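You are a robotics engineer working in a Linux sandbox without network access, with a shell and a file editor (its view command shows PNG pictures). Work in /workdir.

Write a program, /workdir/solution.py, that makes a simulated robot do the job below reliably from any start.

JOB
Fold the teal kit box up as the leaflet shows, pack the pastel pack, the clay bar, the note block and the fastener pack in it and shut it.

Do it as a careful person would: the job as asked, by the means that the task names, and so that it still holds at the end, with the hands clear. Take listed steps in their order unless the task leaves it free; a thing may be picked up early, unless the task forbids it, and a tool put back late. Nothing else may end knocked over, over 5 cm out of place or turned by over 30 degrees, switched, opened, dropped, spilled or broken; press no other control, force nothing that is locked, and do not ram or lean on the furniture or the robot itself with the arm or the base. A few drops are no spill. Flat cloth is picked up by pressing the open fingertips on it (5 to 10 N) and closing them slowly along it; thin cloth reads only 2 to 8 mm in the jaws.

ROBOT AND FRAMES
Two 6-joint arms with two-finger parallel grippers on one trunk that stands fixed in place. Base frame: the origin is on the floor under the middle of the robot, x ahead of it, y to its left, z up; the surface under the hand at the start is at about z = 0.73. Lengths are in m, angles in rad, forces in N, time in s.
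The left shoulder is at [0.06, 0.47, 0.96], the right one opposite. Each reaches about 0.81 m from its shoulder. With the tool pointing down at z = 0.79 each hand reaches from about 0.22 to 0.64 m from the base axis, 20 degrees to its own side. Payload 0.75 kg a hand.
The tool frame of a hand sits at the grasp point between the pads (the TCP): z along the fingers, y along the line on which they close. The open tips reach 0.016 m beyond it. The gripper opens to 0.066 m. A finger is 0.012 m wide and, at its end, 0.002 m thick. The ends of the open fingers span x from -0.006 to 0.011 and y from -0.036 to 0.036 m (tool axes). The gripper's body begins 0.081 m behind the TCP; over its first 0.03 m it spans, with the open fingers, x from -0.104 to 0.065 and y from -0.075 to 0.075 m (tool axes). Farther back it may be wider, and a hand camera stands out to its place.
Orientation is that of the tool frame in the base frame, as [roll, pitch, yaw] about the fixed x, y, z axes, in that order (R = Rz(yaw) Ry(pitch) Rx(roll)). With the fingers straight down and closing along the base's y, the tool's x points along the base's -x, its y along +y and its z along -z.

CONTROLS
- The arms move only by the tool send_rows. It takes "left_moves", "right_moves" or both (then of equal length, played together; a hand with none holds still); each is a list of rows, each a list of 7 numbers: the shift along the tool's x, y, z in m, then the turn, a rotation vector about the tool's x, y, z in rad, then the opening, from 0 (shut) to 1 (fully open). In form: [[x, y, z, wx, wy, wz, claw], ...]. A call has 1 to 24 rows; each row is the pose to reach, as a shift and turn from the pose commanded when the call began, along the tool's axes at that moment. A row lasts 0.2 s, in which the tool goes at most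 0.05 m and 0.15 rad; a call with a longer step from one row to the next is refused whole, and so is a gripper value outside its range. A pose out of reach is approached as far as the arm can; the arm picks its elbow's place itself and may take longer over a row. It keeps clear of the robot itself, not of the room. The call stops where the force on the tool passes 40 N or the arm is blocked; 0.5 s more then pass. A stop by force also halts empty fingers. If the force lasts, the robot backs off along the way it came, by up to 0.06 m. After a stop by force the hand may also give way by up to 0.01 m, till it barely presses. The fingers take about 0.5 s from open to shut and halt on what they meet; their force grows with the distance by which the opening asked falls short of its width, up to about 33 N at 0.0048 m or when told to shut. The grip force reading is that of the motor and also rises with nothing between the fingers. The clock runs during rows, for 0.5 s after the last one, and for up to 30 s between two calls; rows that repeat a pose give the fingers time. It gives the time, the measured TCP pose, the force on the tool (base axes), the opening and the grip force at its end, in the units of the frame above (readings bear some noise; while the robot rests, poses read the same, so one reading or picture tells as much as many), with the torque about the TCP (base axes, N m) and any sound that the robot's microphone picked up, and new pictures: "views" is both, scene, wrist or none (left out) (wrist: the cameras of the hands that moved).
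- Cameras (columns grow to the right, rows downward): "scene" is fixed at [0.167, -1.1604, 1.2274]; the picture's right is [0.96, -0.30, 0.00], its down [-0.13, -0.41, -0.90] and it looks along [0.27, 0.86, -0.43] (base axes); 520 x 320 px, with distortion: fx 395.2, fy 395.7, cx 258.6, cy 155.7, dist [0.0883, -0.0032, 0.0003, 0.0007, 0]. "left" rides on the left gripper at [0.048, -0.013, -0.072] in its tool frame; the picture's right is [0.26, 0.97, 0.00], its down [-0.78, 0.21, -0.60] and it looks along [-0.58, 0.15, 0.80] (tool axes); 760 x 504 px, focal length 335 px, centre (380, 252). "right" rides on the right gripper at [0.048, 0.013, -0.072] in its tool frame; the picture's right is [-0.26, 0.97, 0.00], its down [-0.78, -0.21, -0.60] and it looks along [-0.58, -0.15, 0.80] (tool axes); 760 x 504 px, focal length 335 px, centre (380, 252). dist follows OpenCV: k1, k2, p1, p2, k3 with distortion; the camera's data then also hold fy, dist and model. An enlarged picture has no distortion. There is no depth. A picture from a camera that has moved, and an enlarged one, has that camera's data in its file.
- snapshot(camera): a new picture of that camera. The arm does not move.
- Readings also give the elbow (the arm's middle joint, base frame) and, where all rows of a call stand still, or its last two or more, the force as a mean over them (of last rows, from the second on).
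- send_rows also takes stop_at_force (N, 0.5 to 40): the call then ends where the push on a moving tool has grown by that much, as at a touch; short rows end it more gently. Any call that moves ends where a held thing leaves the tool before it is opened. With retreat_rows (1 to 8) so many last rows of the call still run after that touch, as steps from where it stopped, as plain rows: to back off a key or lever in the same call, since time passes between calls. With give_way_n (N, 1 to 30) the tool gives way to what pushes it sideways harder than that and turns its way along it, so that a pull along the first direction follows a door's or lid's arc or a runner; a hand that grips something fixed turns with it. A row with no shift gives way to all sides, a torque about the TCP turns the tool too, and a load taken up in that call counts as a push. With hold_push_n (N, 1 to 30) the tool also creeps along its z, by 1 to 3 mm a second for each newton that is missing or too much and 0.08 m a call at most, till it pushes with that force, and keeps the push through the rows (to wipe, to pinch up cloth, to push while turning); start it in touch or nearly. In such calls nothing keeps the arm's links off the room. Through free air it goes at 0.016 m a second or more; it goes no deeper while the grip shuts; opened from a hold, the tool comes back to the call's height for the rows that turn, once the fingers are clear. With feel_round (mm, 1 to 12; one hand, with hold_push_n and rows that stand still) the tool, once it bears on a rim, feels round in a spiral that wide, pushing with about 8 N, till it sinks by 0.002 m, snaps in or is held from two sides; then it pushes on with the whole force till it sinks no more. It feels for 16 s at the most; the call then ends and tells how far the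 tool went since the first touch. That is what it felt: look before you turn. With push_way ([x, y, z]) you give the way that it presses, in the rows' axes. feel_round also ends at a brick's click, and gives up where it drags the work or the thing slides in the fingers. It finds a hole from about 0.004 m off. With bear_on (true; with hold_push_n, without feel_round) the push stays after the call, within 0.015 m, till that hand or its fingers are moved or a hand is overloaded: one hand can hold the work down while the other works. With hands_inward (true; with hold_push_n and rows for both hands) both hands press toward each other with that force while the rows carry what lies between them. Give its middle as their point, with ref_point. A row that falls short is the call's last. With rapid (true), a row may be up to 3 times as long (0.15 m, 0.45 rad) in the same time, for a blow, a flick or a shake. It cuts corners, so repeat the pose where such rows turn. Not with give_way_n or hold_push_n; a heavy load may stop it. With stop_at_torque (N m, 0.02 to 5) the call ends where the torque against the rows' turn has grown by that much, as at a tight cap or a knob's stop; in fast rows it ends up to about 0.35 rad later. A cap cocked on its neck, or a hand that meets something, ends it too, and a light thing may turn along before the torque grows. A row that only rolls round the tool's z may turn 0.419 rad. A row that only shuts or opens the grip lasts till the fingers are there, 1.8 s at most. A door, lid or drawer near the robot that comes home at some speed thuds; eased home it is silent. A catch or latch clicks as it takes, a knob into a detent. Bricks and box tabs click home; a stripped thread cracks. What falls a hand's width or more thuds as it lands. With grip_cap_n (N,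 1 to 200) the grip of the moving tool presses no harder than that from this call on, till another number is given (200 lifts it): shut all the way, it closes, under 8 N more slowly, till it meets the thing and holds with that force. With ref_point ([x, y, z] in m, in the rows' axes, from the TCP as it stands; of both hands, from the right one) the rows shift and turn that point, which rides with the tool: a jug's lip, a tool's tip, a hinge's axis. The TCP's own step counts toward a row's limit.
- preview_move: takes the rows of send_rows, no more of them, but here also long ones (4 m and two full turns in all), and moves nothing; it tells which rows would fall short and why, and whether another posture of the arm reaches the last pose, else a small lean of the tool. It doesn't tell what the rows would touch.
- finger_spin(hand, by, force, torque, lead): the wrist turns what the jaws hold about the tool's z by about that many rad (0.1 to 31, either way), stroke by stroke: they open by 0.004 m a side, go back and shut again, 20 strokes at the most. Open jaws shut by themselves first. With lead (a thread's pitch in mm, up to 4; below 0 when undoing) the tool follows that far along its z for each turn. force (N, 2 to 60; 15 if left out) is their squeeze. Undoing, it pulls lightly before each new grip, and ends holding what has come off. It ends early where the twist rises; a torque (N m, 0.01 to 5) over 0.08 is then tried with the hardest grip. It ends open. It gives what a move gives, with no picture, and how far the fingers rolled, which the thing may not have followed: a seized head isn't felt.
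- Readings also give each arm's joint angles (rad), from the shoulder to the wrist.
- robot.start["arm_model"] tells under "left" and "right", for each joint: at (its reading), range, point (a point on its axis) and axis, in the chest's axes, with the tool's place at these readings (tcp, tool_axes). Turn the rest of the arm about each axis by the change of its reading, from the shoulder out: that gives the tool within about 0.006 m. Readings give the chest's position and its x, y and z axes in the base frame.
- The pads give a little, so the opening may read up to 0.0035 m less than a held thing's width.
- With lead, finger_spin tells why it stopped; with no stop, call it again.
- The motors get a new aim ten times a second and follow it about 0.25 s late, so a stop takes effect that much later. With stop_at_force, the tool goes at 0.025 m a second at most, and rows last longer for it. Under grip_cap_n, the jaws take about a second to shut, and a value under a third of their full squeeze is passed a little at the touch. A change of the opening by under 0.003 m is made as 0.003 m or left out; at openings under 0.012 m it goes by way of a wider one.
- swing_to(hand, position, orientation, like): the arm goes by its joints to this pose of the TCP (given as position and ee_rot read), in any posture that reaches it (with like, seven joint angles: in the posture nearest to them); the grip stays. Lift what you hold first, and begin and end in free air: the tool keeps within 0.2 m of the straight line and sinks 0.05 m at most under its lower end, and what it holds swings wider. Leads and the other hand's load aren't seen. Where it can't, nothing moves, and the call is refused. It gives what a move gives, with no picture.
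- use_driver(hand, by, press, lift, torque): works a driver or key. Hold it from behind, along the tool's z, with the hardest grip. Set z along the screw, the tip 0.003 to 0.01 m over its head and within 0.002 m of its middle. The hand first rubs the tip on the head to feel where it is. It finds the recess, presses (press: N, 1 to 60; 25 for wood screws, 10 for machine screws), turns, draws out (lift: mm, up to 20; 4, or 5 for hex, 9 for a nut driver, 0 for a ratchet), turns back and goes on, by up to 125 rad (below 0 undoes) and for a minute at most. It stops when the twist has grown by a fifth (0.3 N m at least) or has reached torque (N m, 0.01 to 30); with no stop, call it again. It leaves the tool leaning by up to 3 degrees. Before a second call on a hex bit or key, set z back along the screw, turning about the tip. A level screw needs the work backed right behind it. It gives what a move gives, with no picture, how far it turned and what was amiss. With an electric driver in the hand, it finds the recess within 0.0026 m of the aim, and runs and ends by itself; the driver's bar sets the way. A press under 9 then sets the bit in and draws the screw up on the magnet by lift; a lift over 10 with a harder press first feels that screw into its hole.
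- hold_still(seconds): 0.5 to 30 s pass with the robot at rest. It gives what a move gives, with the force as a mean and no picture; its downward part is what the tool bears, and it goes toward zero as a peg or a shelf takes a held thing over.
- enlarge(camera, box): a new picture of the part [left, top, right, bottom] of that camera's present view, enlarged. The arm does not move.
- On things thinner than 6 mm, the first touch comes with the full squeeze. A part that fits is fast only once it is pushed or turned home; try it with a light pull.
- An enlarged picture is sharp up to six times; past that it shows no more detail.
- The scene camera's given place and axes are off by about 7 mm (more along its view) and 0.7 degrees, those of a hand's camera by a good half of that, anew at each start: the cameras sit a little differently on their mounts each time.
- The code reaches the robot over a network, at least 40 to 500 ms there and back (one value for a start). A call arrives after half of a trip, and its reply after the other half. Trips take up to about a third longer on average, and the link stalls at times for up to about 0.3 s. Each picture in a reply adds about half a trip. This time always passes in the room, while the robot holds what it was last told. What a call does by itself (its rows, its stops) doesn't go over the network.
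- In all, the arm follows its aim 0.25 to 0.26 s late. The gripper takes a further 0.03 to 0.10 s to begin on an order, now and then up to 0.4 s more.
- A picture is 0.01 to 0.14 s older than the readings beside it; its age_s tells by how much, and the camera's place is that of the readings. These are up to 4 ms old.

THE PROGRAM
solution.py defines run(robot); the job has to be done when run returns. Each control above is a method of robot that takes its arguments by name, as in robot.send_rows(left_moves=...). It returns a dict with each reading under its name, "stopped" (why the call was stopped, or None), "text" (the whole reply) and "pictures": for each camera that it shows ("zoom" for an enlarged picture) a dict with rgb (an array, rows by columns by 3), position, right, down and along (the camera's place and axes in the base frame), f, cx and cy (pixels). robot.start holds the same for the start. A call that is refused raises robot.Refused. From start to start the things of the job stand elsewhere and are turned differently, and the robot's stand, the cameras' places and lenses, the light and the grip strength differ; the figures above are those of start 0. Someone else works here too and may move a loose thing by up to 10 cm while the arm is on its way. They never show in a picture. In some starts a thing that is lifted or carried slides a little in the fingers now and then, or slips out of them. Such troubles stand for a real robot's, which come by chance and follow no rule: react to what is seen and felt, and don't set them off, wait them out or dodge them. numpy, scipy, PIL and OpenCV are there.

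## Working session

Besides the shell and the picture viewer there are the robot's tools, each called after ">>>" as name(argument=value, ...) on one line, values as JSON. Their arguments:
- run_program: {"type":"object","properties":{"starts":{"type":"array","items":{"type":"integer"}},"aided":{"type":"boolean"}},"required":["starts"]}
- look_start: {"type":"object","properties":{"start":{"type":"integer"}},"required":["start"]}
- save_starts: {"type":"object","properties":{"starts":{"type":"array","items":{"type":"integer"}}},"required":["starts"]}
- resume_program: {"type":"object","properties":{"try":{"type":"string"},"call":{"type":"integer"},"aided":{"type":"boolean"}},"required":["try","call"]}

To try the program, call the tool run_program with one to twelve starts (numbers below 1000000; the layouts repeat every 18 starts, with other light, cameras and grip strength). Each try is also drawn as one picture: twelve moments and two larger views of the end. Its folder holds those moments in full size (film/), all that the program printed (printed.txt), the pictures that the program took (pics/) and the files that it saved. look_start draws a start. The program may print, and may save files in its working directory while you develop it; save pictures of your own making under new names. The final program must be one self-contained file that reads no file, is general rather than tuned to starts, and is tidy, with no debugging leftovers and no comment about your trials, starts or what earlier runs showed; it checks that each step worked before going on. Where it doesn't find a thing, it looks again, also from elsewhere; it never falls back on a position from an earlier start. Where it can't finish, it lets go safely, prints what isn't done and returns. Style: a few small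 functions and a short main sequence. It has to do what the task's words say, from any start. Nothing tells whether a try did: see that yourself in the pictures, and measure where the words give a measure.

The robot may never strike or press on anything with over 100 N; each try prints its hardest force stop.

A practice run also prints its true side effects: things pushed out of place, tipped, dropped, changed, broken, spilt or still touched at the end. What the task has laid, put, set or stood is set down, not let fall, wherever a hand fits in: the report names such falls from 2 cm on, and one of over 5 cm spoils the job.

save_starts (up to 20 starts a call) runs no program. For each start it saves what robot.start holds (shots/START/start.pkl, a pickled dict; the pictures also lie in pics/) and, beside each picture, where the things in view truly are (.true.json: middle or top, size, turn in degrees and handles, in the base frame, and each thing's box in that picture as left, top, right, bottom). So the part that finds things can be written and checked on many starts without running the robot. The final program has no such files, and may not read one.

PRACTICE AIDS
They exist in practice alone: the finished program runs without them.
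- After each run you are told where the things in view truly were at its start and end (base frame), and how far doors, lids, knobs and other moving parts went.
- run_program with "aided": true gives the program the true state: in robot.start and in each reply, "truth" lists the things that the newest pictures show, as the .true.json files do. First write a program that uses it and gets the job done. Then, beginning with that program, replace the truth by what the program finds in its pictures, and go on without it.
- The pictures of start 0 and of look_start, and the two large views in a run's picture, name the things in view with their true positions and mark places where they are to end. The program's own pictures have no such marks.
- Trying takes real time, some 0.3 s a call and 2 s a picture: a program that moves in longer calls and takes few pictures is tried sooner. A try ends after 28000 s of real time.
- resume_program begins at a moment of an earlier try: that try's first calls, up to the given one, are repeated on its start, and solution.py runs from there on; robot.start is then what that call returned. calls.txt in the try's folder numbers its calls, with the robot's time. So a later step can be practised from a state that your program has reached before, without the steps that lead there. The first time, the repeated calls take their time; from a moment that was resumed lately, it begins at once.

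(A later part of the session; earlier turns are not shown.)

>>> run_program(starts=[9,10,11,12,13,14,15,16,17], aided=true)

```text
start 9: the program ran to its end; ended at 396 s after 240 calls; force stops 3, the hardest at 42 N; side effects: none; picture: runs/076_start9/film.png
truly, at the start (base frame, m): teal kit box middle [0.325, -0.136, 0.731], turned -95.0 degrees; pastel pack middle [0.431, 0.127, 0.747], turned -98.0 degrees; teal kit box inside top [0.327, -0.136, 0.733], turned -95.0 degrees; clay bar middle [0.342, 0.139, 0.748], turned -98.0 degrees; note block middle [0.417, 0.025, 0.747], turned -98.0 degrees; fastener pack middle [0.328, 0.037, 0.748], turned -98.0 degrees; school goods board middle [0.38, 0.088, 0.734], turned -98.0 degrees; teal kit box back wall middle [0.413, -0.143, 0.731], turned to -0.0 degrees (shut 90.0, open 0.0); teal kit box front wall middle [0.237, -0.129, 0.731], turned to -0.0 degrees (shut 90.0, open 0.0); teal kit box left side middle [0.333, -0.033, 0.731], turned to 0.0 degrees (shut 90.0, open 0.0); teal kit box right side middle [0.317, -0.239, 0.731], turned to 0.0 degrees (shut 90.0, open 0.0); teal kit box left back ear middle [0.421, -0.04, 0.731], turned to 0.0 degrees (shut 90.0, open 0.0); teal kit box left front ear middle [0.243, -0.026, 0.731], turned to -0.0 degrees (shut 90.0, open 0.0); teal kit box right back ear middle [0.404, -0.245, 0.731], turned to 0.0 degrees (shut 90.0, open 0.0); teal kit box right front ear middle [0.227, -0.231, 0.731], turned to -0.0 degrees (shut 90.0, open 0.0); teal kit box lid middle [0.496, -0.15, 0.731], turned to -0.0 degrees (shut 90.0, open 0.0)
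truly, at the end (base frame, m): teal kit box middle [0.314, -0.128, 0.731], turned -99.0 degrees; pastel pack middle [0.431, 0.127, 0.747], turned -98.0 degrees; teal kit box inside top [0.315, -0.128, 0.733], turned -99.0 degrees; clay bar middle [0.342, 0.138, 0.748], turned -98.0 degrees; note block middle [0.418, 0.024, 0.747], turned -98.0 degrees; fastener pack middle [0.332, 0.028, 0.748], turned -99.0 degrees; teal kit box wall top middle [0.202, -0.111, 0.732], turned to -0.0 degrees (shut 90.0, open 0.0); teal kit box inner wall middle [0.177, -0.107, 0.732], turned to -0.0 degrees (shut 90.0, open 0.0); teal kit box front wall middle [0.226, -0.115, 0.732], turned to 0.5 degrees (shut 90.0, open 0.0); teal kit box left front ear middle [0.24, -0.012, 0.732], turned to -0.0 degrees (shut 90.0, open 0.0); teal kit box right front ear middle [0.209, -0.215, 0.737], turned to 0.1 degrees (shut 90.0, open 0.0); teal kit box left side middle [0.329, -0.026, 0.732], turned to 0.5 degrees (shut 90.0, open 0.0); teal kit box right side middle [0.298, -0.229, 0.737], turned to 15.9 degrees (shut 90.0, open 0.0); teal kit box back wall middle [0.401, -0.141, 0.732], turned to 0.0 degrees (shut 90.0, open 0.0); teal kit box left back ear middle [0.416, -0.039, 0.732], turned to 0.3 degrees (shut 90.0, open 0.0); teal kit box right back ear middle [0.385, -0.242, 0.737], turned to 0.2 degrees (shut 90.0, open 0.0)
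truly, parts that move: teal kit box back wall turns from 90 (shut) to 0 (open) degrees: -0 at the start, -0 to 0.1 on the way, 0 at the end; teal kit box front wall turns from 90 (shut) to 0 (open) degrees: -0 at the start, -0 to 0.5 on the way, 0.5 at the end; teal kit box left side turns from 90 (shut) to 0 (open) degrees: 0 at the start, 0 to 0.5 on the way, 0.5 at the end; teal kit box right side turns from 90 (shut) to 0 (open) degrees: 0 at the start, 0 to 40.3 on the way, 15.9 at the end; teal kit box left back ear turns from 90 (shut) to 0 (open) degrees: 0 at the start, 0 to 0.3 on the way, 0.3 at the end; teal kit box left front ear turns from 90 (shut) to 0 (open) degrees: -0 at the start, -0 to -0 on the way, -0 at the end; teal kit box right back ear turns from 90 (shut) to 0 (open) degrees: 0 at the start, 0 to 0.2 on the way, 0.2 at the end; teal kit box right front ear turns from 90 (shut) to 0 (open) degrees: -0 at the start, -0 to 0.1 on the way, 0.1 at the end
STOPPED 0 fold up the right side stopped in row 6 (right hand): the force on the tool passed its limit at 42 N (the readings are from
steps 0 failed tries 3 real s 212

start 10: the program ran to its end; ended at 1690 s after 915 calls; force stops 0; side effects: none; picture: runs/076_start10/film.png
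truly, at the start (base frame, m): teal kit box middle [0.357, -0.181, 0.731], turned -70.0 degrees; pastel pack middle [0.419, 0.13, 0.747], turned -94.0 degrees; teal kit box inside top [0.359, -0.181, 0.733], turned -70.0 degrees; clay bar middle [0.329, 0.137, 0.748], turned -94.0 degrees; note block middle [0.411, 0.028, 0.747], turned -94.0 degrees; fastener pack middle [0.321, 0.034, 0.748], turned -94.0 degrees; school goods board middle [0.37, 0.089, 0.734], turned -94.0 degrees; teal kit box right side middle [0.392, -0.278, 0.731], turned to 0.0 degrees (shut 90.0, open 0.0); teal kit box front wall middle [0.274, -0.212, 0.731], turned to -0.0 degrees (shut 90.0, open 0.0); teal kit box back wall middle [0.44, -0.151, 0.731], turned to -0.0 degrees (shut 90.0, open 0.0); teal kit box wall top middle [0.251, -0.22, 0.731], turned to -0.0 degrees (shut 90.0, open 0.0); teal kit box right front ear middle [0.307, -0.309, 0.731], turned to -0.0 degrees (shut 90.0, open 0.0); teal kit box right back ear middle [0.475, -0.248, 0.731], turned to 0.0 degrees (shut 90.0, open 0.0); teal kit box left side middle [0.322, -0.084, 0.731], turned to 0.0 degrees (shut 90.0, open 0.0); teal kit box inner wall middle [0.228, -0.228, 0.731], turned to 0.0 degrees (shut 90.0, open 0.0); teal kit box left front ear middle [0.237, -0.115, 0.731], turned to -0.0 degrees (shut 90.0, open 0.0)
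truly, at the end (base frame, m): teal kit box middle [0.33, -0.102, 0.731], turned -94.0 degrees; pastel pack middle [0.362, -0.076, 0.741], turned -94.0 degrees; teal kit box inside top [0.332, -0.102, 0.733], turned -94.0 degrees; clay bar middle [0.312, -0.071, 0.742], turned -94.0 degrees; note block middle [0.354, -0.153, 0.741], turned -98.0 degrees; fastener pack middle [0.309, -0.14, 0.742], turned -94.0 degrees; teal kit box wall top middle [0.267, -0.097, 0.775], turned to 82.3 degrees (shut 90.0, open 0.0); teal kit box lid middle [0.337, -0.103, 0.772], turned to 95.4 degrees (shut 90.0, open 0.0); teal kit box inner wall middle [0.271, -0.098, 0.754], turned to 96.6 degrees (shut 90.0, open 0.0); teal kit box front wall middle [0.264, -0.097, 0.753], turned to 89.4 degrees (shut 90.0, open 0.0); teal kit box lid flap middle [0.275, -0.098, 0.752], turned to 84.1 degrees (shut 90.0, open 0.0); teal kit box left lid wing middle [0.341, -0.025, 0.755], turned to 88.3 degrees (shut 90.0, open 0.0); teal kit box left side middle [0.337, -0.021, 0.753], turned to 90.6 degrees (shut 90.0, open 0.0); teal kit box right lid wing middle [0.33, -0.179, 0.755], turned to 92.1 degrees (shut 90.0, open 0.0); teal kit box left back ear middle [0.398, -0.05, 0.753], turned to 89.5 degrees (shut 90.0, open 0.0); teal kit box back wall middle [0.398, -0.107, 0.753], turned to 87.3 degrees (shut 90.0, open 0.0)
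truly, parts that move: teal kit box right side turns from 90 (shut) to 0 (open) degrees: 0 at the start, 0 to 153.8 on the way, 91.2 at the end; teal kit box front wall turns from 90 (shut) to 0 (open) degrees: -0 at the start, -0.1 to 90.6 on the way, 89.4 at the end; teal kit box back wall turns from 90 (shut) to 0 (open) degrees: -0 at the start, -3.6 to 90.6 on the way, 87.3 at the end; teal kit box wall top turns from 90 (shut) to 0 (open) degrees: -0 at the start, -0 to 95.8 on the way, 82.3 at the end; teal kit box right front ear turns from 90 (shut) to 0 (open) degrees: -0 at the start, -56.6 to 149.3 on the way, 89.6 at the end; teal kit box right back ear turns from 90 (shut) to 0 (open) degrees: 0 at the start, -56.5 to 149.3 on the way, 89.4 at the end; teal kit box left side turns from 90 (shut) to 0 (open) degrees: 0 at the start, 0 to 151.4 on the way, 90.6 at the end; teal kit box inner wall turns from 90 (shut) to 0 (open) degrees: 0 at the start, 0 to 111.9 on the way, 96.6 at the end
steps 19 failed tries 0 real s 872

start 11: the program ran to its end; ended at 595 s after 375 calls; force stops 2, the hardest at 44 N; side effects: none; picture: runs/076_start11/film.png
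truly, at the start (base frame, m): teal kit box middle [0.328, -0.143, 0.731], turned -92.0 degrees; pastel pack middle [0.387, 0.188, 0.747], turned -91.0 degrees; teal kit box inside top [0.329, -0.143, 0.733], turned -92.0 degrees; clay bar middle [0.297, 0.189, 0.748], turned -91.0 degrees; note block middle [0.386, 0.085, 0.747], turned -91.0 degrees; fastener pack middle [0.296, 0.086, 0.748], turned -91.0 degrees; teal kit box back wall middle [0.416, -0.146, 0.731], turned to -0.0 degrees (shut 90.0, open 0.0); teal kit box left back ear middle [0.418, -0.043, 0.731], turned to 0.0 degrees (shut 90.0, open 0.0); teal kit box lid middle [0.499, -0.148, 0.731], turned to -0.0 degrees (shut 90.0, open 0.0); teal kit box left side middle [0.33, -0.04, 0.731], turned to 0.0 degrees (shut 90.0, open 0.0); teal kit box right back ear middle [0.412, -0.248, 0.731], turned to 0.0 degrees (shut 90.0, open 0.0); teal kit box left lid wing middle [0.504, -0.055, 0.731], turned to 0.0 degrees (shut 90.0, open 0.0); teal kit box right side middle [0.325, -0.246, 0.731], turned to 0.0 degrees (shut 90.0, open 0.0); teal kit box right lid wing middle [0.499, -0.241, 0.731], turned to 0.0 degrees (shut 90.0, open 0.0); teal kit box front wall middle [0.239, -0.141, 0.731], turned to -0.0 degrees (shut 90.0, open 0.0); teal kit box lid flap middle [0.577, -0.15, 0.731], turned to 0.0 degrees (shut 90.0, open 0.0)
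truly, at the end (base frame, m): teal kit box middle [0.381, -0.101, 0.732], turned -88.0 degrees; pastel pack middle [0.387, 0.188, 0.747], turned -91.0 degrees; teal kit box inside top [0.382, -0.101, 0.733], turned -88.0 degrees; clay bar middle [0.297, 0.189, 0.748], turned -91.0 degrees; note block middle [0.386, 0.085, 0.747], turned -91.0 degrees; fastener pack middle [0.296, 0.086, 0.748], turned -91.0 degrees; teal kit box left front ear middle [0.314, -0.048, 0.753], turned to 86.1 degrees (shut 90.0, open 0.0); teal kit box left side middle [0.378, -0.02, 0.753], turned to 89.8 degrees (shut 90.0, open 0.0); teal kit box wall top middle [0.267, -0.104, 0.732], turned to -0.0 degrees (shut 90.0, open 0.0); teal kit box inner wall middle [0.243, -0.105, 0.732], turned to -0.0 degrees (shut 90.0, open 0.0); teal kit box front wall middle [0.292, -0.104, 0.732], turned to 0.4 degrees (shut 90.0, open 0.0); teal kit box right front ear middle [0.294, -0.196, 0.752], turned to -17.7 degrees (shut 90.0, open 0.0); teal kit box right side middle [0.383, -0.185, 0.753], turned to 82.9 degrees (shut 90.0, open 0.0); teal kit box left back ear middle [0.463, -0.006, 0.753], turned to -28.3 degrees (shut 90.0, open 0.0); school goods board middle [0.341, 0.143, 0.734], turned -91.0 degrees; teal kit box back wall middle [0.469, -0.099, 0.732], turned to -0.1 degrees (shut 90.0, open 0.0)
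truly, parts that move: teal kit box back wall turns from 90 (shut) to 0 (open) degrees: -0 at the start, -1.9 to 0.2 on the way, -0.1 at the end; teal kit box left back ear turns from 90 (shut) to 0 (open) degrees: 0 at the start, -54.6 to 0.1 on the way, -28.3 at the end; teal kit box lid turns from 90 (shut) to 0 (open) degrees: -0 at the start, -0.1 to 3.1 on the way, 0.1 at the end; teal kit box left side turns from 90 (shut) to 0 (open) degrees: 0 at the start, 0 to 153.3 on the way, 89.8 at the end; teal kit box right back ear turns from 90 (shut) to 0 (open) degrees: 0 at the start, -41.4 to 0.2 on the way, -17.7 at the end; teal kit box left lid wing turns from 90 (shut) to 0 (open) degrees: 0 at the start, -0.2 to 0.1 on the way, -0 at the end; teal kit box right side turns from 90 (shut) to 0 (open) degrees: 0 at the start, 0 to 149.5 on the way, 82.9 at the end; teal kit box right lid wing turns from 90 (shut) to 0 (open) degrees: 0 at the start, 0 to 0 on the way, 0 at the end
STOPPED 3 turn in the right front ear the right hand cannot reach [ 294. -205.  838.]
steps 3 failed tries 7 real s 305

start 12: the program ran to its end; ended at 1928 s after 969 calls; force stops 0; side effects: none; picture: runs/076_start12/film.png
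truly, at the start (base frame, m): teal kit box middle [0.322, -0.169, 0.731], turned -90.0 degrees; pastel pack middle [0.442, 0.137, 0.747], turned -101.0 degrees; teal kit box inside top [0.323, -0.169, 0.733], turned -90.0 degrees; clay bar middle [0.354, 0.154, 0.748], turned -101.0 degrees; note block middle [0.423, 0.036, 0.747], turned -101.0 degrees; fastener pack middle [0.334, 0.053, 0.748], turned -101.0 degrees; teal kit box back wall middle [0.41, -0.169, 0.731], turned to -0.0 degrees (shut 90.0, open 0.0); teal kit box left back ear middle [0.409, -0.066, 0.731], turned to 0.0 degrees (shut 90.0, open 0.0); teal kit box left side middle [0.322, -0.066, 0.731], turned to 0.0 degrees (shut 90.0, open 0.0); teal kit box lid middle [0.493, -0.169, 0.731], turned to -0.0 degrees (shut 90.0, open 0.0); school goods board middle [0.39, 0.101, 0.734], turned -101.0 degrees; teal kit box left lid wing middle [0.496, -0.076, 0.731], turned to 0.0 degrees (shut 90.0, open 0.0); teal kit box right back ear middle [0.409, -0.272, 0.731], turned to 0.0 degrees (shut 90.0, open 0.0); teal kit box right side middle [0.321, -0.272, 0.731], turned to 0.0 degrees (shut 90.0, open 0.0); teal kit box right lid wing middle [0.495, -0.262, 0.731], turned to 0.0 degrees (shut 90.0, open 0.0); teal kit box front wall middle [0.233, -0.169, 0.731], turned to -0.0 degrees (shut 90.0, open 0.0)
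truly, at the end (base frame, m): teal kit box middle [0.323, -0.1, 0.731], turned -91.0 degrees; pastel pack middle [0.357, -0.078, 0.741], turned -92.0 degrees; teal kit box inside top [0.325, -0.1, 0.733], turned -91.0 degrees; clay bar middle [0.306, -0.069, 0.742], turned -92.0 degrees; note block middle [0.348, -0.147, 0.741], turned -94.0 degrees; fastener pack middle [0.303, -0.141, 0.742], turned -92.0 degrees; teal kit box wall top middle [0.259, -0.099, 0.775], turned to 82.1 degrees (shut 90.0, open 0.0); teal kit box lid middle [0.33, -0.1, 0.772], turned to 95.2 degrees (shut 90.0, open 0.0); teal kit box inner wall middle [0.263, -0.099, 0.754], turned to 96.8 degrees (shut 90.0, open 0.0); teal kit box front wall middle [0.256, -0.099, 0.753], turned to 89.4 degrees (shut 90.0, open 0.0); teal kit box lid flap middle [0.268, -0.099, 0.752], turned to 84.4 degrees (shut 90.0, open 0.0); teal kit box left lid wing middle [0.33, -0.023, 0.756], turned to 88.7 degrees (shut 90.0, open 0.0); teal kit box left side middle [0.325, -0.019, 0.753], turned to 89.9 degrees (shut 90.0, open 0.0); teal kit box left back ear middle [0.388, -0.045, 0.753], turned to 89.4 degrees (shut 90.0, open 0.0); teal kit box back wall middle [0.39, -0.102, 0.753], turned to 87.2 degrees (shut 90.0, open 0.0); teal kit box right lid wing middle [0.326, -0.177, 0.756], turned to 91.4 degrees (shut 90.0, open 0.0)
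truly, parts that move: teal kit box back wall turns from 90 (shut) to 0 (open) degrees: -0 at the start, -3.2 to 90.6 on the way, 87.2 at the end; teal kit box left back ear turns from 90 (shut) to 0 (open) degrees: 0 at the start, -27.9 to 157 on the way, 89.4 at the end; teal kit box left side turns from 90 (shut) to 0 (open) degrees: 0 at the start, 0 to 146.3 on the way, 89.9 at the end; teal kit box lid turns from 90 (shut) to 0 (open) degrees: -0 at the start, -0.7 to 95.2 on the way, 95.2 at the end; teal kit box left lid wing turns from 90 (shut) to 0 (open) degrees: 0 at the start, -0.3 to 155.3 on the way, 88.7 at the end; teal kit box right back ear turns from 90 (shut) to 0 (open) degrees: 0 at the start, -56.3 to 148.5 on the way, 89.4 at the end; teal kit box right side turns from 90 (shut) to 0 (open) degrees: 0 at the start, 0 to 153.7 on the way, 91.3 at the end; teal kit box right lid wing turns from 90 (shut) to 0 (open) degrees: 0 at the start, -1.5 to 153.7 on the way, 91.4 at the end
steps 19 failed tries 0 real s 960

start 13: the program ran to its end; ended at 1769 s after 1037 calls; force stops 0; side effects: none; picture: runs/076_start13/film.png
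truly, at the start (base frame, m): teal kit box middle [0.329, -0.161, 0.731], turned -94.0 degrees; pastel pack middle [0.428, 0.137, 0.747], turned -94.0 degrees; teal kit box inside top [0.331, -0.161, 0.733], turned -94.0 degrees; clay bar middle [0.338, 0.144, 0.748], turned -94.0 degrees; note block middle [0.42, 0.035, 0.747], turned -94.0 degrees; fastener pack middle [0.331, 0.042, 0.748], turned -94.0 degrees; school goods board middle [0.38, 0.096, 0.734], turned -94.0 degrees; teal kit box right side middle [0.322, -0.264, 0.731], turned to 0.0 degrees (shut 90.0, open 0.0); teal kit box back wall middle [0.417, -0.168, 0.731], turned to -0.0 degrees (shut 90.0, open 0.0); teal kit box right back ear middle [0.409, -0.27, 0.731], turned to 0.0 degrees (shut 90.0, open 0.0); teal kit box front wall middle [0.241, -0.155, 0.731], turned to -0.0 degrees (shut 90.0, open 0.0); teal kit box right front ear middle [0.232, -0.257, 0.731], turned to -0.0 degrees (shut 90.0, open 0.0); teal kit box left side middle [0.337, -0.058, 0.731], turned to 0.0 degrees (shut 90.0, open 0.0); teal kit box right lid wing middle [0.496, -0.267, 0.731], turned to 0.0 degrees (shut 90.0, open 0.0); teal kit box lid middle [0.5, -0.174, 0.731], turned to -0.0 degrees (shut 90.0, open 0.0); teal kit box left front ear middle [0.247, -0.052, 0.731], turned to -0.0 degrees (shut 90.0, open 0.0)
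truly, at the end (base frame, m): teal kit box middle [0.32, -0.104, 0.731], turned -91.0 degrees; pastel pack middle [0.355, -0.077, 0.741], turned -91.0 degrees; teal kit box inside top [0.322, -0.104, 0.733], turned -91.0 degrees; clay bar middle [0.299, -0.072, 0.742], turned -91.0 degrees; note block middle [0.356, -0.155, 0.741], turned -107.0 degrees; fastener pack middle [0.304, -0.145, 0.742], turned -92.0 degrees; teal kit box wall top middle [0.257, -0.103, 0.775], turned to 80.7 degrees (shut 90.0, open 0.0); teal kit box lid middle [0.327, -0.104, 0.772], turned to 94.8 degrees (shut 90.0, open 0.0); teal kit box inner wall middle [0.26, -0.103, 0.754], turned to 98.2 degrees (shut 90.0, open 0.0); teal kit box lid flap middle [0.265, -0.103, 0.753], turned to 84.8 degrees (shut 90.0, open 0.0); teal kit box front wall middle [0.253, -0.103, 0.753], turned to 89.4 degrees (shut 90.0, open 0.0); teal kit box left lid wing middle [0.326, -0.027, 0.756], turned to 90.8 degrees (shut 90.0, open 0.0); teal kit box left side middle [0.321, -0.022, 0.753], turned to 89.6 degrees (shut 90.0, open 0.0); teal kit box right front ear middle [0.256, -0.157, 0.753], turned to 89.6 degrees (shut 90.0, open 0.0); teal kit box left back ear middle [0.385, -0.048, 0.753], turned to 89.3 degrees (shut 90.0, open 0.0); teal kit box back wall middle [0.388, -0.105, 0.753], turned to 87.2 degrees (shut 90.0, open 0.0)
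truly, parts that move: teal kit box right side turns from 90 (shut) to 0 (open) degrees: 0 at the start, 0 to 142.3 on the way, 90.3 at the end; teal kit box back wall turns from 90 (shut) to 0 (open) degrees: -0 at the start, -3.1 to 90.6 on the way, 87.2 at the end; teal kit box right back ear turns from 90 (shut) to 0 (open) degrees: 0 at the start, -12.9 to 149.8 on the way, 89.4 at the end; teal kit box front wall turns from 90 (shut) to 0 (open) degrees: -0 at the start, -0.1 to 90.7 on the way, 89.4 at the end; teal kit box right front ear turns from 90 (shut) to 0 (open) degrees: -0 at the start, -12.6 to 148.1 on the way, 89.6 at the end; teal kit box left side turns from 90 (shut) to 0 (open) degrees: 0 at the start, 0 to 149.2 on the way, 89.6 at the end; teal kit box right lid wing turns from 90 (shut) to 0 (open) degrees: 0 at the start, -1.1 to 153.6 on the way, 89 at the end; teal kit box lid turns from 90 (shut) to 0 (open) degrees: -0 at the start, -0.1 to 94.8 on the way, 94.8 at the end
steps 19 failed tries 1 real s 942

start 14: the program ran to its end; ended at 1736 s after 953 calls; force stops 0; side effects: none; picture: runs/076_start14/film.png
truly, at the start (base frame, m): teal kit box middle [0.368, -0.143, 0.731], turned -101.0 degrees; pastel pack middle [0.42, 0.154, 0.747], turned -93.0 degrees; teal kit box inside top [0.369, -0.144, 0.733], turned -101.0 degrees; clay bar middle [0.33, 0.158, 0.748], turned -93.0 degrees; note block middle [0.415, 0.051, 0.747], turned -93.0 degrees; fastener pack middle [0.325, 0.055, 0.748], turned -93.0 degrees; teal kit box front wall middle [0.281, -0.126, 0.731], turned to -0.0 degrees (shut 90.0, open 0.0); teal kit box wall top middle [0.256, -0.122, 0.731], turned to -0.0 degrees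 (shut 90.0, open 0.0); teal kit box left front ear middle [0.298, -0.025, 0.731], turned to -0.0 degrees (shut 90.0, open 0.0); teal kit box left side middle [0.387, -0.042, 0.731], turned to 0.0 degrees (shut 90.0, open 0.0); teal kit box inner wall middle [0.232, -0.117, 0.731], turned to 0.0 degrees (shut 90.0, open 0.0); school goods board middle [0.373, 0.111, 0.734], turned -93.0 degrees; teal kit box back wall middle [0.454, -0.16, 0.731], turned to -0.0 degrees (shut 90.0, open 0.0); teal kit box right front ear middle [0.259, -0.227, 0.731], turned to -0.0 degrees (shut 90.0, open 0.0); teal kit box right side middle [0.348, -0.245, 0.731], turned to 0.0 degrees (shut 90.0, open 0.0); teal kit box left back ear middle [0.473, -0.059, 0.731], turned to 0.0 degrees (shut 90.0, open 0.0)
truly, at the end (base frame, m): teal kit box middle [0.32, -0.109, 0.731], turned -93.0 degrees; pastel pack middle [0.35, -0.085, 0.741], turned -93.0 degrees; teal kit box inside top [0.322, -0.11, 0.733], turned -93.0 degrees; clay bar middle [0.302, -0.078, 0.742], turned -93.0 degrees; note block middle [0.345, -0.157, 0.741], turned -97.0 degrees; fastener pack middle [0.3, -0.149, 0.742], turned -94.0 degrees; teal kit box wall top middle [0.256, -0.106, 0.775], turned to 82.9 degrees (shut 90.0, open 0.0); teal kit box lid middle [0.327, -0.11, 0.772], turned to 94.8 degrees (shut 90.0, open 0.0); teal kit box inner wall middle [0.26, -0.106, 0.754], turned to 96.1 degrees (shut 90.0, open 0.0); teal kit box lid flap middle [0.265, -0.106, 0.753], turned to 84.7 degrees (shut 90.0, open 0.0); teal kit box front wall middle [0.253, -0.106, 0.753], turned to 89.4 degrees (shut 90.0, open 0.0); teal kit box left lid wing middle [0.329, -0.032, 0.756], turned to 87.8 degrees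 (shut 90.0, open 0.0); teal kit box left side middle [0.325, -0.028, 0.753], turned to 90.0 degrees (shut 90.0, open 0.0); teal kit box right front ear middle [0.254, -0.16, 0.752], turned to 89.6 degrees (shut 90.0, open 0.0); teal kit box left back ear middle [0.386, -0.056, 0.753], turned to 89.5 degrees (shut 90.0, open 0.0); teal kit box right lid wing middle [0.321, -0.186, 0.756], turned to 91.7 degrees (shut 90.0, open 0.0)
truly, parts that move: teal kit box front wall turns from 90 (shut) to 0 (open) degrees: -0 at the start, -0.1 to 90.7 on the way, 89.4 at the end; teal kit box wall top turns from 90 (shut) to 0 (open) degrees: -0 at the start, -0 to 97.6 on the way, 82.9 at the end; teal kit box left front ear turns from 90 (shut) to 0 (open) degrees: -0 at the start, -26.1 to 148.3 on the way, 89.5 at the end; teal kit box left side turns from 90 (shut) to 0 (open) degrees: 0 at the start, 0 to 145.2 on the way, 90 at the end; teal kit box inner wall turns from 90 (shut) to 0 (open) degrees: 0 at the start, 0 to 109.3 on the way, 96.1 at the end; teal kit box back wall turns from 90 (shut) to 0 (open) degrees: -0 at the start, -1.5 to 90.6 on the way, 87.2 at the end; teal kit box right front ear turns from 90 (shut) to 0 (open) degrees: -0 at the start, -54.4 to 148.4 on the way, 89.6 at the end; teal kit box right side turns from 90 (shut) to 0 (open) degrees: 0 at the start, 0 to 153.2 on the way, 91.6 at the end
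steps 19 failed tries 0 real s 892

start 15: the program ran to its end; ended at 1678 s after 975 calls; force stops 2, the hardest at 40 N; side effects: none; picture: runs/076_start15/film.png
truly, at the start (base frame, m): teal kit box middle [0.271, -0.201, 0.731], turned -75.0 degrees; pastel pack middle [0.383, 0.142, 0.747], turned -91.0 degrees; teal kit box inside top [0.273, -0.2, 0.733], turned -75.0 degrees; clay bar middle [0.293, 0.143, 0.748], turned -91.0 degrees; note block middle [0.382, 0.039, 0.747], turned -91.0 degrees; fastener pack middle [0.292, 0.041, 0.748], turned -91.0 degrees; school goods board middle [0.337, 0.098, 0.734], turned -91.0 degrees; teal kit box right back ear middle [0.382, -0.277, 0.731], turned to 0.0 degrees (shut 90.0, open 0.0); teal kit box back wall middle [0.356, -0.178, 0.731], turned to -0.0 degrees (shut 90.0, open 0.0); teal kit box right side middle [0.298, -0.3, 0.731], turned to 0.0 degrees (shut 90.0, open 0.0); teal kit box left back ear middle [0.329, -0.079, 0.731], turned to 0.0 degrees (shut 90.0, open 0.0); teal kit box left lid wing middle [0.415, -0.066, 0.731], turned to 0.0 degrees (shut 90.0, open 0.0); teal kit box right lid wing middle [0.463, -0.245, 0.731], turned to 0.0 degrees (shut 90.0, open 0.0); teal kit box lid middle [0.436, -0.156, 0.731], turned to -0.0 degrees (shut 90.0, open 0.0); teal kit box right front ear middle [0.211, -0.324, 0.731], turned to -0.0 degrees (shut 90.0, open 0.0); teal kit box left side middle [0.244, -0.101, 0.731], turned to 0.0 degrees (shut 90.0, open 0.0)
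truly, at the end (base frame, m): teal kit box middle [0.328, -0.107, 0.731], turned -93.0 degrees; pastel pack middle [0.361, -0.084, 0.741], turned -95.0 degrees; teal kit box inside top [0.33, -0.107, 0.733], turned -93.0 degrees; clay bar middle [0.309, -0.074, 0.742], turned -92.0 degrees; note block middle [0.351, -0.155, 0.741], turned -95.0 degrees; fastener pack middle [0.308, -0.149, 0.742], turned -92.0 degrees; teal kit box wall top middle [0.265, -0.104, 0.775], turned to 83.7 degrees (shut 90.0, open 0.0); teal kit box lid middle [0.336, -0.107, 0.771], turned to 95.8 degrees (shut 90.0, open 0.0); teal kit box inner wall middle [0.269, -0.104, 0.754], turned to 95.3 degrees (shut 90.0, open 0.0); teal kit box front wall middle [0.262, -0.104, 0.753], turned to 89.3 degrees (shut 90.0, open 0.0); teal kit box lid flap middle [0.273, -0.104, 0.751], turned to 83.7 degrees (shut 90.0, open 0.0); teal kit box left lid wing middle [0.337, -0.03, 0.755], turned to 89.2 degrees (shut 90.0, open 0.0); teal kit box left side middle [0.332, -0.025, 0.753], turned to 90.0 degrees (shut 90.0, open 0.0); teal kit box left back ear middle [0.394, -0.052, 0.753], turned to 89.4 degrees (shut 90.0, open 0.0); teal kit box right lid wing middle [0.33, -0.184, 0.755], turned to 91.3 degrees (shut 90.0, open 0.0); teal kit box back wall middle [0.396, -0.11, 0.753], turned to 87.3 degrees (shut 90.0, open 0.0)
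truly, parts that move: teal kit box right back ear turns from 90 (shut) to 0 (open) degrees: 0 at the start, -45.2 to 149.6 on the way, 89.4 at the end; teal kit box back wall turns from 90 (shut) to 0 (open) degrees: -0 at the start, -4.4 to 90.6 on the way, 87.3 at the end; teal kit box right side turns from 90 (shut) to 0 (open) degrees: 0 at the start, 0 to 150.6 on the way, 91.5 at the end; teal kit box left back ear turns from 90 (shut) to 0 (open) degrees: 0 at the start, -70.1 to 152.6 on the way, 89.4 at the end; teal kit box left lid wing turns from 90 (shut) to 0 (open) degrees: 0 at the start, -0.7 to 153.2 on the way, 89.2 at the end; teal kit box right lid wing turns from 90 (shut) to 0 (open) degrees: 0 at the start, -1 to 153 on the way, 91.3 at the end; teal kit box lid turns from 90 (shut) to 0 (open) degrees: -0 at the start, -0.5 to 95.8 on the way, 95.8 at the end; teal kit box right front ear turns from 90 (shut) to 0 (open) degrees: -0 at the start, -45.3 to 148.4 on the way, 89.6 at the end
steps 19 failed tries 1 real s 896

start 16: the program ran to its end; ended at 1666 s after 992 calls; force stops 0; side effects: none; picture: runs/076_start16/film.png
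truly, at the start (base frame, m): teal kit box middle [0.337, -0.158, 0.731], turned -87.0 degrees; pastel pack middle [0.433, 0.143, 0.747], turned -88.0 degrees; teal kit box inside top [0.338, -0.158, 0.733], turned -87.0 degrees; clay bar middle [0.343, 0.14, 0.748], turned -88.0 degrees; note block middle [0.436, 0.04, 0.747], turned -88.0 degrees; fastener pack middle [0.347, 0.037, 0.748], turned -88.0 degrees; school goods board middle [0.389, 0.096, 0.734], turned -88.0 degrees; teal kit box front wall middle [0.249, -0.163, 0.731], turned to -0.0 degrees (shut 90.0, open 0.0); teal kit box left side middle [0.331, -0.055, 0.731], turned to 0.0 degrees (shut 90.0, open 0.0); teal kit box wall top middle [0.224, -0.164, 0.731], turned to -0.0 degrees (shut 90.0, open 0.0); teal kit box back wall middle [0.425, -0.153, 0.731], turned to -0.0 degrees (shut 90.0, open 0.0); teal kit box right side middle [0.343, -0.261, 0.731], turned to 0.0 degrees (shut 90.0, open 0.0); teal kit box left front ear middle [0.241, -0.06, 0.731], turned to -0.0 degrees (shut 90.0, open 0.0); teal kit box inner wall middle [0.199, -0.165, 0.731], turned to -0.0 degrees (shut 90.0, open 0.0); teal kit box right front ear middle [0.252, -0.266, 0.731], turned to -0.0 degrees (shut 90.0, open 0.0); teal kit box left back ear middle [0.418, -0.05, 0.731], turned to 0.0 degrees (shut 90.0, open 0.0)
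truly, at the end (base frame, m): teal kit box middle [0.331, -0.104, 0.731], turned -94.0 degrees; pastel pack middle [0.364, -0.078, 0.741], turned -92.0 degrees; teal kit box inside top [0.333, -0.104, 0.733], turned -94.0 degrees; clay bar middle [0.314, -0.069, 0.742], turned -93.0 degrees; note block middle [0.357, -0.15, 0.741], turned -93.0 degrees; fastener pack middle [0.312, -0.144, 0.742], turned -93.0 degrees; teal kit box wall top middle [0.268, -0.1, 0.775], turned to 80.5 degrees (shut 90.0, open 0.0); teal kit box lid middle [0.338, -0.104, 0.771], turned to 95.8 degrees (shut 90.0, open 0.0); teal kit box inner wall middle [0.271, -0.1, 0.754], turned to 98.4 degrees (shut 90.0, open 0.0); teal kit box front wall middle [0.264, -0.099, 0.753], turned to 89.4 degrees (shut 90.0, open 0.0); teal kit box lid flap middle [0.276, -0.1, 0.751], turned to 83.7 degrees (shut 90.0, open 0.0); teal kit box left lid wing middle [0.341, -0.027, 0.755], turned to 89.4 degrees (shut 90.0, open 0.0); teal kit box left side middle [0.336, -0.023, 0.753], turned to 91.5 degrees (shut 90.0, open 0.0); teal kit box right front ear middle [0.264, -0.154, 0.753], turned to 89.5 degrees (shut 90.0, open 0.0); teal kit box left back ear middle [0.398, -0.051, 0.752], turned to 89.4 degrees (shut 90.0, open 0.0); teal kit box right lid wing middle [0.331, -0.181, 0.755], turned to 90.4 degrees (shut 90.0, open 0.0)
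truly, parts that move: teal kit box front wall turns from 90 (shut) to 0 (open) degrees: -0 at the start, -0.1 to 90.8 on the way, 89.4 at the end; teal kit box left side turns from 90 (shut) to 0 (open) degrees: 0 at the start, 0 to 152 on the way, 91.5 at the end; teal kit box wall top turns from 90 (shut) to 0 (open) degrees: -0 at the start, -0 to 92.7 on the way, 80.5 at the end; teal kit box back wall turns from 90 (shut) to 0 (open) degrees: -0 at the start, -2.6 to 90.6 on the way, 87.3 at the end; teal kit box right side turns from 90 (shut) to 0 (open) degrees: 0 at the start, 0 to 159.1 on the way, 89.8 at the end; teal kit box left front ear turns from 90 (shut) to 0 (open) degrees: -0 at the start, -50.3 to 148.7 on the way, 89.5 at the end; teal kit box inner wall turns from 90 (shut) to 0 (open) degrees: -0 at the start, -0 to 110.8 on the way, 98.4 at the end; teal kit box right front ear turns from 90 (shut) to 0 (open) degrees: -0 at the start, -73.9 to 148.3 on the way, 89.5 at the end
steps 19 failed tries 1 real s 903

start 17: the program ran to its end; ended at 1856 s after 957 calls; force stops 0; side effects: none; picture: runs/076_start17/film.png
truly, at the start (base frame, m): teal kit box middle [0.332, -0.077, 0.731], turned -102.0 degrees; pastel pack middle [0.405, 0.179, 0.747], turned -103.0 degrees; teal kit box inside top [0.334, -0.078, 0.733], turned -102.0 degrees; clay bar middle [0.318, 0.2, 0.748], turned -103.0 degrees; note block middle [0.381, 0.079, 0.747], turned -103.0 degrees; fastener pack middle [0.294, 0.1, 0.748], turned -103.0 degrees; teal kit box back wall middle [0.419, -0.096, 0.731], turned to -0.0 degrees (shut 90.0, open 0.0); teal kit box front wall middle [0.246, -0.058, 0.731], turned to -0.0 degrees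 (shut 90.0, open 0.0); teal kit box right side middle [0.31, -0.178, 0.731], turned to 0.0 degrees (shut 90.0, open 0.0); teal kit box left side middle [0.354, 0.024, 0.731], turned to 0.0 degrees (shut 90.0, open 0.0); teal kit box wall top middle [0.222, -0.053, 0.731], turned to -0.0 degrees (shut 90.0, open 0.0); teal kit box right back ear middle [0.396, -0.196, 0.731], turned to 0.0 degrees (shut 90.0, open 0.0); teal kit box left back ear middle [0.44, 0.005, 0.731], turned to 0.0 degrees (shut 90.0, open 0.0); teal kit box right front ear middle [0.222, -0.159, 0.731], turned to -0.0 degrees (shut 90.0, open 0.0); teal kit box left front ear middle [0.266, 0.043, 0.731], turned to -0.0 degrees (shut 90.0, open 0.0); teal kit box inner wall middle [0.198, -0.048, 0.731], turned to 0.0 degrees (shut 90.0, open 0.0)
truly, at the end (base frame, m): teal kit box middle [0.332, -0.102, 0.731], turned -94.0 degrees; pastel pack middle [0.364, -0.076, 0.741], turned -93.0 degrees; teal kit box inside top [0.334, -0.102, 0.733], turned -94.0 degrees; clay bar middle [0.312, -0.069, 0.742], turned -94.0 degrees; note block middle [0.355, -0.149, 0.741], turned -95.0 degrees; fastener pack middle [0.309, -0.141, 0.742], turned -95.0 degrees; teal kit box wall top middle [0.269, -0.097, 0.775], turned to 83.8 degrees (shut 90.0, open 0.0); teal kit box lid middle [0.339, -0.102, 0.771], turned to 95.8 degrees (shut 90.0, open 0.0); teal kit box inner wall middle [0.273, -0.098, 0.754], turned to 95.2 degrees (shut 90.0, open 0.0); teal kit box front wall middle [0.266, -0.097, 0.753], turned to 89.3 degrees (shut 90.0, open 0.0); teal kit box lid flap middle [0.277, -0.098, 0.751], turned to 83.7 degrees (shut 90.0, open 0.0); teal kit box left lid wing middle [0.343, -0.025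, 0.755], turned to 87.5 degrees (shut 90.0, open 0.0); teal kit box left side middle [0.338, -0.021, 0.753], turned to 89.8 degrees (shut 90.0, open 0.0); teal kit box right front ear middle [0.265, -0.151, 0.752], turned to 89.6 degrees (shut 90.0, open 0.0); teal kit box left back ear middle [0.4, -0.05, 0.753], turned to 89.4 degrees (shut 90.0, open 0.0); teal kit box right lid wing middle [0.332, -0.179, 0.755], turned to 91.6 degrees (shut 90.0, open 0.0)
truly, parts that move: teal kit box back wall turns from 90 (shut) to 0 (open) degrees: -0 at the start, -2.2 to 90.6 on the way, 87.3 at the end; teal kit box front wall turns from 90 (shut) to 0 (open) degrees: -0 at the start, -0.1 to 90.7 on the way, 89.3 at the end; teal kit box right side turns from 90 (shut) to 0 (open) degrees: 0 at the start, 0 to 151.8 on the way, 91.3 at the end; teal kit box left side turns from 90 (shut) to 0 (open) degrees: 0 at the start, 0 to 148.5 on the way, 89.8 at the end; teal kit box wall top turns from 90 (shut) to 0 (open) degrees: -0 at the start, -0 to 95.9 on the way, 83.8 at the end; teal kit box right back ear turns from 90 (shut) to 0 (open) degrees: 0 at the start, -49.4 to 150 on the way, 89.4 at the end; teal kit box left back ear turns from 90 (shut) to 0 (open) degrees: 0 at the start, -37.7 to 156.6 on the way, 89.4 at the end; teal kit box right front ear turns from 90 (shut) to 0 (open) degrees: -0 at the start, -49.5 to 148.7 on the way, 89.6 at the end
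steps 19 failed tries 1 real s 919
```

```bash
cd /workdir && for s in 10 12 13 16 17; do grep -E "squeezed|pressed|stroked|\] lock the" runs/076_start$s/log.txt | cut -c1-200; grep -oE "^\[[0-9]+\] [a-z ]+:|top=[0-9]+" runs/076_start$s/log.txt | grep -B1 top= | tail -6 | tr '\n' ' '; echo; done; for s in 10 12 13 14 15 16 17; do echo $s; grep -E "FAILED|appeared|  ! " runs/076_start$s/log.txt | cut -c1-170; done
```

```text
[417] squeezed: inner=111 top=69 box(-4 -0 1 y1 t0) |l 41 20 4 e -1 0 0 F -2 6 28 w1.0 g0 |r -63 -47 5 e -1 -5 -2 F 1 -1 -7 w8.4 g33
[427] pressed 2: inner=92 LBE=-19 top=89 box(-4 1 -0 y-0 t0) |l -59 25 49 e 1 0 -2 F -2 5 31 w2.1 g0 |r -64 -44 19 e -2 -2 -1 F 4 1 -0 w9.1 g12
[429] stroked 2: inner=89 top=92 box(-4 1 -0 y-0 t0) |l -59 25 48 e 1 0 -3 F -0 4 30 w1.8 g0 |r -64 -45 4 e -2 -3 -3 F -0 -2 22 w9.1 g12
[443] lock the front wall: inner=87 box(-3 1 1 y0 t0)
-- [658] fold the left wing: top=84 -- [880] stop: top=82 
[405] squeezed: inner=110 top=70 box(-7 3 0 y1 t0) |l 40 19 4 e -2 -1 0 F -4 7 29 w0.0 g0 |r -63 -48 5 e -1 -6 -2 F 0 -3 -5 w8.6 g33
[418] pressed 2: inner=90 top=91 box(-7 5 0 y1 t0) |l -60 24 49 e -0 -1 -2 F -2 1 31 w0.4 g0 |r -63 -45 18 e -1 -3 -2 F 4 4 -2 w8.6 g18
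[420] stroked 2: inner=87 top=94 box(-7 5 0 y1 t0) |l -60 24 49 e 0 -1 -2 F -2 -0 29 w0.4 g0 |r -63 -44 7 e -1 -2 -0 F -4 -4 28 w9.0 g18
[434] lock the front wall:  box(-8 5 1 y1 t0)
-- [675] fold the right wing: top=84 -- [934] stop: top=82 
[473] squeezed: inner=111 LFE=90 RFE=90 top=69 box(1 -1 0 y1 t0) |l 41 19 4 e -1 -1 -0 F -5 9 29 w0.2 g0 |r -62 -47 5 e 0 -5 -2 F 2 -2 -2 w8.5 g33
[483] pressed 2: inner=94 top=87 box(-0 1 0 y-0 t0) |l -61 24 49 e -1 -1 -2 F 2 0 33 w1.4 g2 |r -63 -44 19 e -1 -2 -1 F 4 3 -4 w9.0 g15
[485] stroked 2: inner=91 LS=89 top=89 box(-0 -0 0 y-0 t0) |l -59 24 49 e 1 -1 -2 F 1 -1 31 w1.4 g1 |r -63 -44 5 e -1 -2 -2 F 0 -0 22 w9.2 g15
[499] lock the front wall: inner=88 box(0 1 1 y1 t0)
-- [708] pinched: top=83 -- [764] fold the flap: top=81 
[409] squeezed: inner=110 LFE=90 top=70 box(-6 -0 1 y0 t0) |l 40 20 4 e -2 -0 -0 F -1 2 27 w0.2 g0 |r -64 -47 8 e -2 -5 1 F -2 -5 -0 w8.8 g25
[419] pressed 2: inner=93 LS=89 top=88 box(-5 3 1 y0 t0) |l -59 25 49 e 1 -0 -2 F 2 -2 30 w2.0 g0 |r -63 -44 19 e -1 -2 -1 F 3 2 -4 w8.8 g16
[421] stroked 2: inner=90 top=91 box(-6 3 1 y0 t0) |l -59 24 48 e 1 -1 -3 F 1 -2 30 w1.8 g0 |r -63 -44 8 e -1 -2 1 F -2 -4 27 w9.2 g12
[435] lock the front wall: inner=88 LBE=-17 box(-7 1 2 y-0 t0)
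-- [634] pinched: top=83 -- [692] fold the left wing: top=82 
[424] squeezed: inner=111 top=69 box(-3 -0 1 y1 t0) |l 42 19 5 e -0 -1 1 F -3 6 28 w0.6 g0 |r -63 -47 5 e -1 -5 -2 F -1 -3 -6 w8.4 g33
[437] pressed 2: inner=92 top=89 box(-4 2 1 y1 t0) |l -60 24 49 e 0 -1 -2 F 4 -3 33 w1.7 g0 |r -64 -43 19 e -2 -1 -1 F 2 2 -4 w8.7 g17
[439] stroked 2: inner=87 LS=90 top=93 box(-4 2 1 y1 t0) |l -60 24 48 e 0 -1 -3 F 3 -7 31 w1.4 g0 |r -64 -42 5 e -2 -0 -2 F -2 -1 23 w9.0 g17
[453] lock the front wall: inner=86 box(-2 1 2 y0 t0)
-- [672] fold the left wing: top=86 -- [922] stop: top=84 
10
   ! 423 heard: click, click
  appeared 3
  appeared 2
12
   ! 414 heard: click, click
13
   ! 479 heard: click, click
  FAILED pack the clay bar the clay bar is not in the jaws
14
   ! 426 heard: click, click
15
   ! 203 stopped in row 7 (right hand): the force on the tool passed its limit at 40 N (the readings are from after the stop); the commande
  FAILED fold up the left side stopped in row 7 (right hand): the force on the tool passed its limit at 40 N (the readings are from after the stop); the commanded pose is
   ! 206 stopped in row 2 (right hand): the force on the tool passed its limit at 40 N (the readings are from after the stop); the commande
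   ! 472 heard: click, click
16
   ! 415 heard: click, click
  FAILED pack the clay bar the clay bar has been moved
17
   ! 433 heard: click, click
  FAILED pack the fastener pack the fastener pack is not in the jaws
```

```bash
cd /workdir && cut -c1-210 runs/076_start9/log.txt; echo; cut -c1-210 runs/076_start11/log.txt | head -60
```

```text
calibrated 14 14 0.4 [ 325.1 -133.6   -5.3  732.2  -22.5   -0.5    2.7   55.8  -26.1  -17.    -1.8   -3.4    2.6   -0.9   -1.5    0.6    6.8  -15.8    2.1  -12.1   12.3  -41.7   -1.3   -1.1    0.8   -9.8   10.9
  fit1: 324.6 -134.8 -5.1  n=275/329
[60] begin:  box(0 -1 -1 y0 t0)
checkpoint 0 at call 60
== 0 fold up the right side
  bring 324.6 -134.8 -5.1 to 310 -131.4
[74] turned: RS=4 box(1 8 -1 y-2 t0) |l 9 34 4 e -1 -1 -0 F -1 3 25 w0.7 g0 |r -20 -67 37 e -5 20 4 F 1 -1 -6 w56.0 g0
  fit2: 326.2 -125.8 -7.0 RS=2 RFE=2 RBE=-1 n=258/288
[87] fold up the right side:  box(-0 -1 -1 y-0 t0)
  bring 326.2 -125.8 -7.0 to 310 -129.9
[100] turned: RS=40 box(-0 1 -1 y-1 t0) |l 9 35 4 e -1 0 -0 F -4 6 26 w1.4 g0 |r -18 -85 32 e -3 1 -1 F -1 -13 -1 w57.6 g5
  fit3: 325.5 -124.3 -8.0 RS=15 RFE=-0 RBE=-1 n=287/322
[113] fold up the right side: RS=16 box(0 -1 -0 y0 t0)
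  bring 325.5 -124.3 -8.0 to 310 -130.0
  fit4: 314.5 -128.2 -8.6  n=269/305
  bring 314.5 -128.2 -8.6 to 310 -128.4
   ! 144 stopped in row 6 (right hand): the force on the tool passed its limit at 42 N (the readings are from after the stop); the commande
  FAILED fold up the right side stopped in row 6 (right hand): the force on the tool passed its limit at 42 N (the readings are from after the stop); the commanded pose is now the me
  fit5: 314.1 -126.0 -8.7 RS=15 RFE=1 RBE=-2 n=262/302
[160] fold up the right side:  box(-0 -1 -0 y1 t0)
  bring 314.1 -126.0 -8.7 to 310 -129.4
   ! 174 stopped in row 6 (right hand): the force on the tool passed its limit at 40 N (the readings are from after the stop); the commande
  FAILED fold up the right side stopped in row 6 (right hand): the force on the tool passed its limit at 40 N (the readings are from after the stop); the commanded pose is now the me
  fit6: 312.1 -123.1 -8.7 RS=15 RFE=2 RBE=-1 n=262/293
[190] fold up the right side:  box(1 -2 -1 y1 t0)
  bring 312.1 -123.1 -8.7 to 310 -129.4
  fit7: 313.3 -127.1 -8.9  n=257/293
  bring 313.3 -127.1 -8.9 to 310 -129.8
   ! 222 stopped in row 6 (right hand): the force on the tool passed its limit at 42 N (the readings are from after the stop); the commande
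  FAILED fold up the right side stopped in row 6 (right hand): the force on the tool passed its limit at 42 N (the readings are from after the stop); the commanded pose is now the me
  fit8: 313.4 -126.3 -9.0 RS=15 RFE=3 RBE=-1 n=275/307
[238] fold up the right side:  box(1 -2 -1 y0 t0)
STOPPED 0 stopped in row 6 (right hand): the force on the tool passed its limit at 42 N (the readings are from after the stop); the commanded pose is now the measured one

calibrated 14 14 0.4 [ 326.  -141.5   -1.8  730.5    6.3    0.3    9.5   -2.9    9.6   49.5    3.3   -1.8   -0.1  -12.5    2.8    0.2   10.4  -16.4   12.5  -28.1    2.5  104.4   -2.6   -0.4    2.2   -9.5    1. 
  fit1: 324.2 -141.9 -1.4  n=265/303
[60] begin:  box(4 -1 1 y-1 t0)
checkpoint 0 at call 60
== 0 fold up the right side
  bring 324.2 -141.9 -1.4 to 310 -125
[73] turned: RS=31 box(4 -2 1 y-1 t0) |l 6 34 4 e -4 -1 -0 F -4 11 27 w0.5 g0 |r -15 -91 31 e 0 -4 -3 F -0 -17 -1 w58.9 g7
  fit2: 324.7 -142.6 -1.3 RS=5 RFE=1 RBE=1 n=260/295
[86] fold up the right side: RS=10 box(3 -0 2 y-1 t0)
  bring 324.7 -142.6 -1.3 to 310 -125
   ! 99 stopped in row 5 (right hand): the force on the tool passed its limit at 41 N (the readings are from after the stop); the commande
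  FAILED fold up the right side stopped in row 5 (right hand): the force on the tool passed its limit at 41 N (the readings are from after the stop); the commanded pose is now the me
  fit3: 324.6 -142.3 -1.7 RS=6 RFE=1 RBE=1 n=251/295
[115] fold up the right side:  box(3 -1 1 y-0 t0)
  bring 324.6 -142.3 -1.7 to 310 -125
[131] turned: RBE=-19 RFE=-19 RS=144 box(3 -2 1 y-0 t0) |l 7 35 4 e -3 0 -0 F -3 8 23 w0.7 g0 |r -15 -51 32 e -0 -7 3 F -6 -18 27 w36.2 g0
   ! 132 stopped in row 2 (right hand): the force on the tool passed its limit at 44 N (the readings are from after the stop); the commande
  FAILED fold up the right side stopped in row 2 (right hand): the force on the tool passed its limit at 44 N (the readings are from after the stop); the commanded pose is now the me
  fit4: 323.4 -141.7 -2.0 RS=84 RFE=-16 RBE=-18 n=235/299
[148] fold up the right side: RS=83 box(4 -0 1 y0 t0)
checkpoint 1 at call 148
== 1 fold up the left side
  bring 323.4 -141.7 -2.0 to 310 -125
  fit5: 314.7 -127.4 1.4  n=215/277
  bring 314.7 -127.4 1.4 to 310 -125
[182] turned: LS=30 box(3 0 1 y-0 t0) |l -16 91 26 e -1 4 -8 F -3 25 4 w58.4 g8 |r 11 2 10 e 1 2 6 F -6 -9 34 w2.0 g0
  fit6: 315.2 -126.6 1.5 LS=12 LFE=2 LBE=2 n=216/280
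[195] fold up the left side: LS=10 box(3 -0 1 y-1 t0)
  bring 315.2 -126.6 1.5 to 310 -125
[209] turned: LBE=-14 LFE=-14 LS=142 box(4 1 1 y-1 t0) |l -15 45 32 e -0 0 3 F -2 9 17 w35.8 g0 |r 10 1 10 e 0 1 6 F -5 -7 32 w1.4 g0
[212] set: LBE=-55 LFE=-55 LS=153 box(4 1 1 y-1 t0) |l -15 44 30 e 0 -1 1 F -4 13 16 w35.0 g0 |r 10 1 10 e 0 1 6 F -5 -7 34 w1.4 g0
  fit7: 315.7 -124.3 1.4 LS=93 LFE=-36 LBE=-27 RS=82 RFE=-19 n=232/276
[225] fold up the left side: LBE=-28 LFE=-28 LS=91 box(3 -2 2 y-0 t0)
checkpoint 2 at call 225
== 2 turn in the left front ear
  bring 315.7 -124.3 1.4 to 375 -102
  fit8: 379.6 -104.0 1.3  n=268/332
  bring 379.6 -104.0 1.3 to 375 -102
[259] pinched: LFE=-14 box(0 6 2 y-3 t0) |l 136 91 2 e -2 -1 -2 F 2 -2 12 w0.6 g0 |r -101 104 24 e -6 1 -3 F -1 -1 5 w2.0 g27
[262] twisted: LFE=144 LS=88 box(6 -4 2 y1 t0) |l 136 90 2 e -2 -2 -2 F 1 -0 12 w0.5 g0 |r -27 54 24 e 3 -6 -1 F 2 1 -3 w2.8 g27
  fit9: 380.0 -102.4 0.3 LFE=88 n=264/329
[278] turn in the left front ear: LFE=86 LS=90 box(3 -2 2 y-0 t0)
checkpoint 3 at call 278
== 3 turn in the right front ear
  bring 380.0 -102.4 0.3 to 375 -102
  FAILED turn in the right front ear the right hand cannot reach [ 294. -206.  838.]
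  fit10: 379.6 -101.7 0.5 RFE=-18 n=272/332
[297] turn in the right front ear:  box(3 -1 2 y-1 t0)
  bring 379.6 -101.7 0.5 to 375 -102
  FAILED turn in the right front ear the right hand cannot reach [ 294. -205.  838.]
  fit11: 379.0 -101.6 0.7 RFE=-19 n=262/323
[316] turn in the right front ear:  box(3 -1 2 y-1 t0)
  bring 379.0 -101.6 0.7 to 375 -102
  FAILED turn in the right front ear the right hand cannot reach [ 294. -205.  838.]
  fit12: 378.1 -100.8 1.2 RFE=-18 n=273/324
[335] turn in the right front ear:  box(3 -1 2 y-0 t0)
  bring 378.1 -100.8 1.2 to 375 -102
  FAILED turn in the right front ear the right hand cannot reach [ 294. -205.  839.]
  fit13: 378.2 -100.8 1.4 RFE=-18 n=268/331
[354] turn in the right front ear:  box(3 -1 2 y-0 t0)
```

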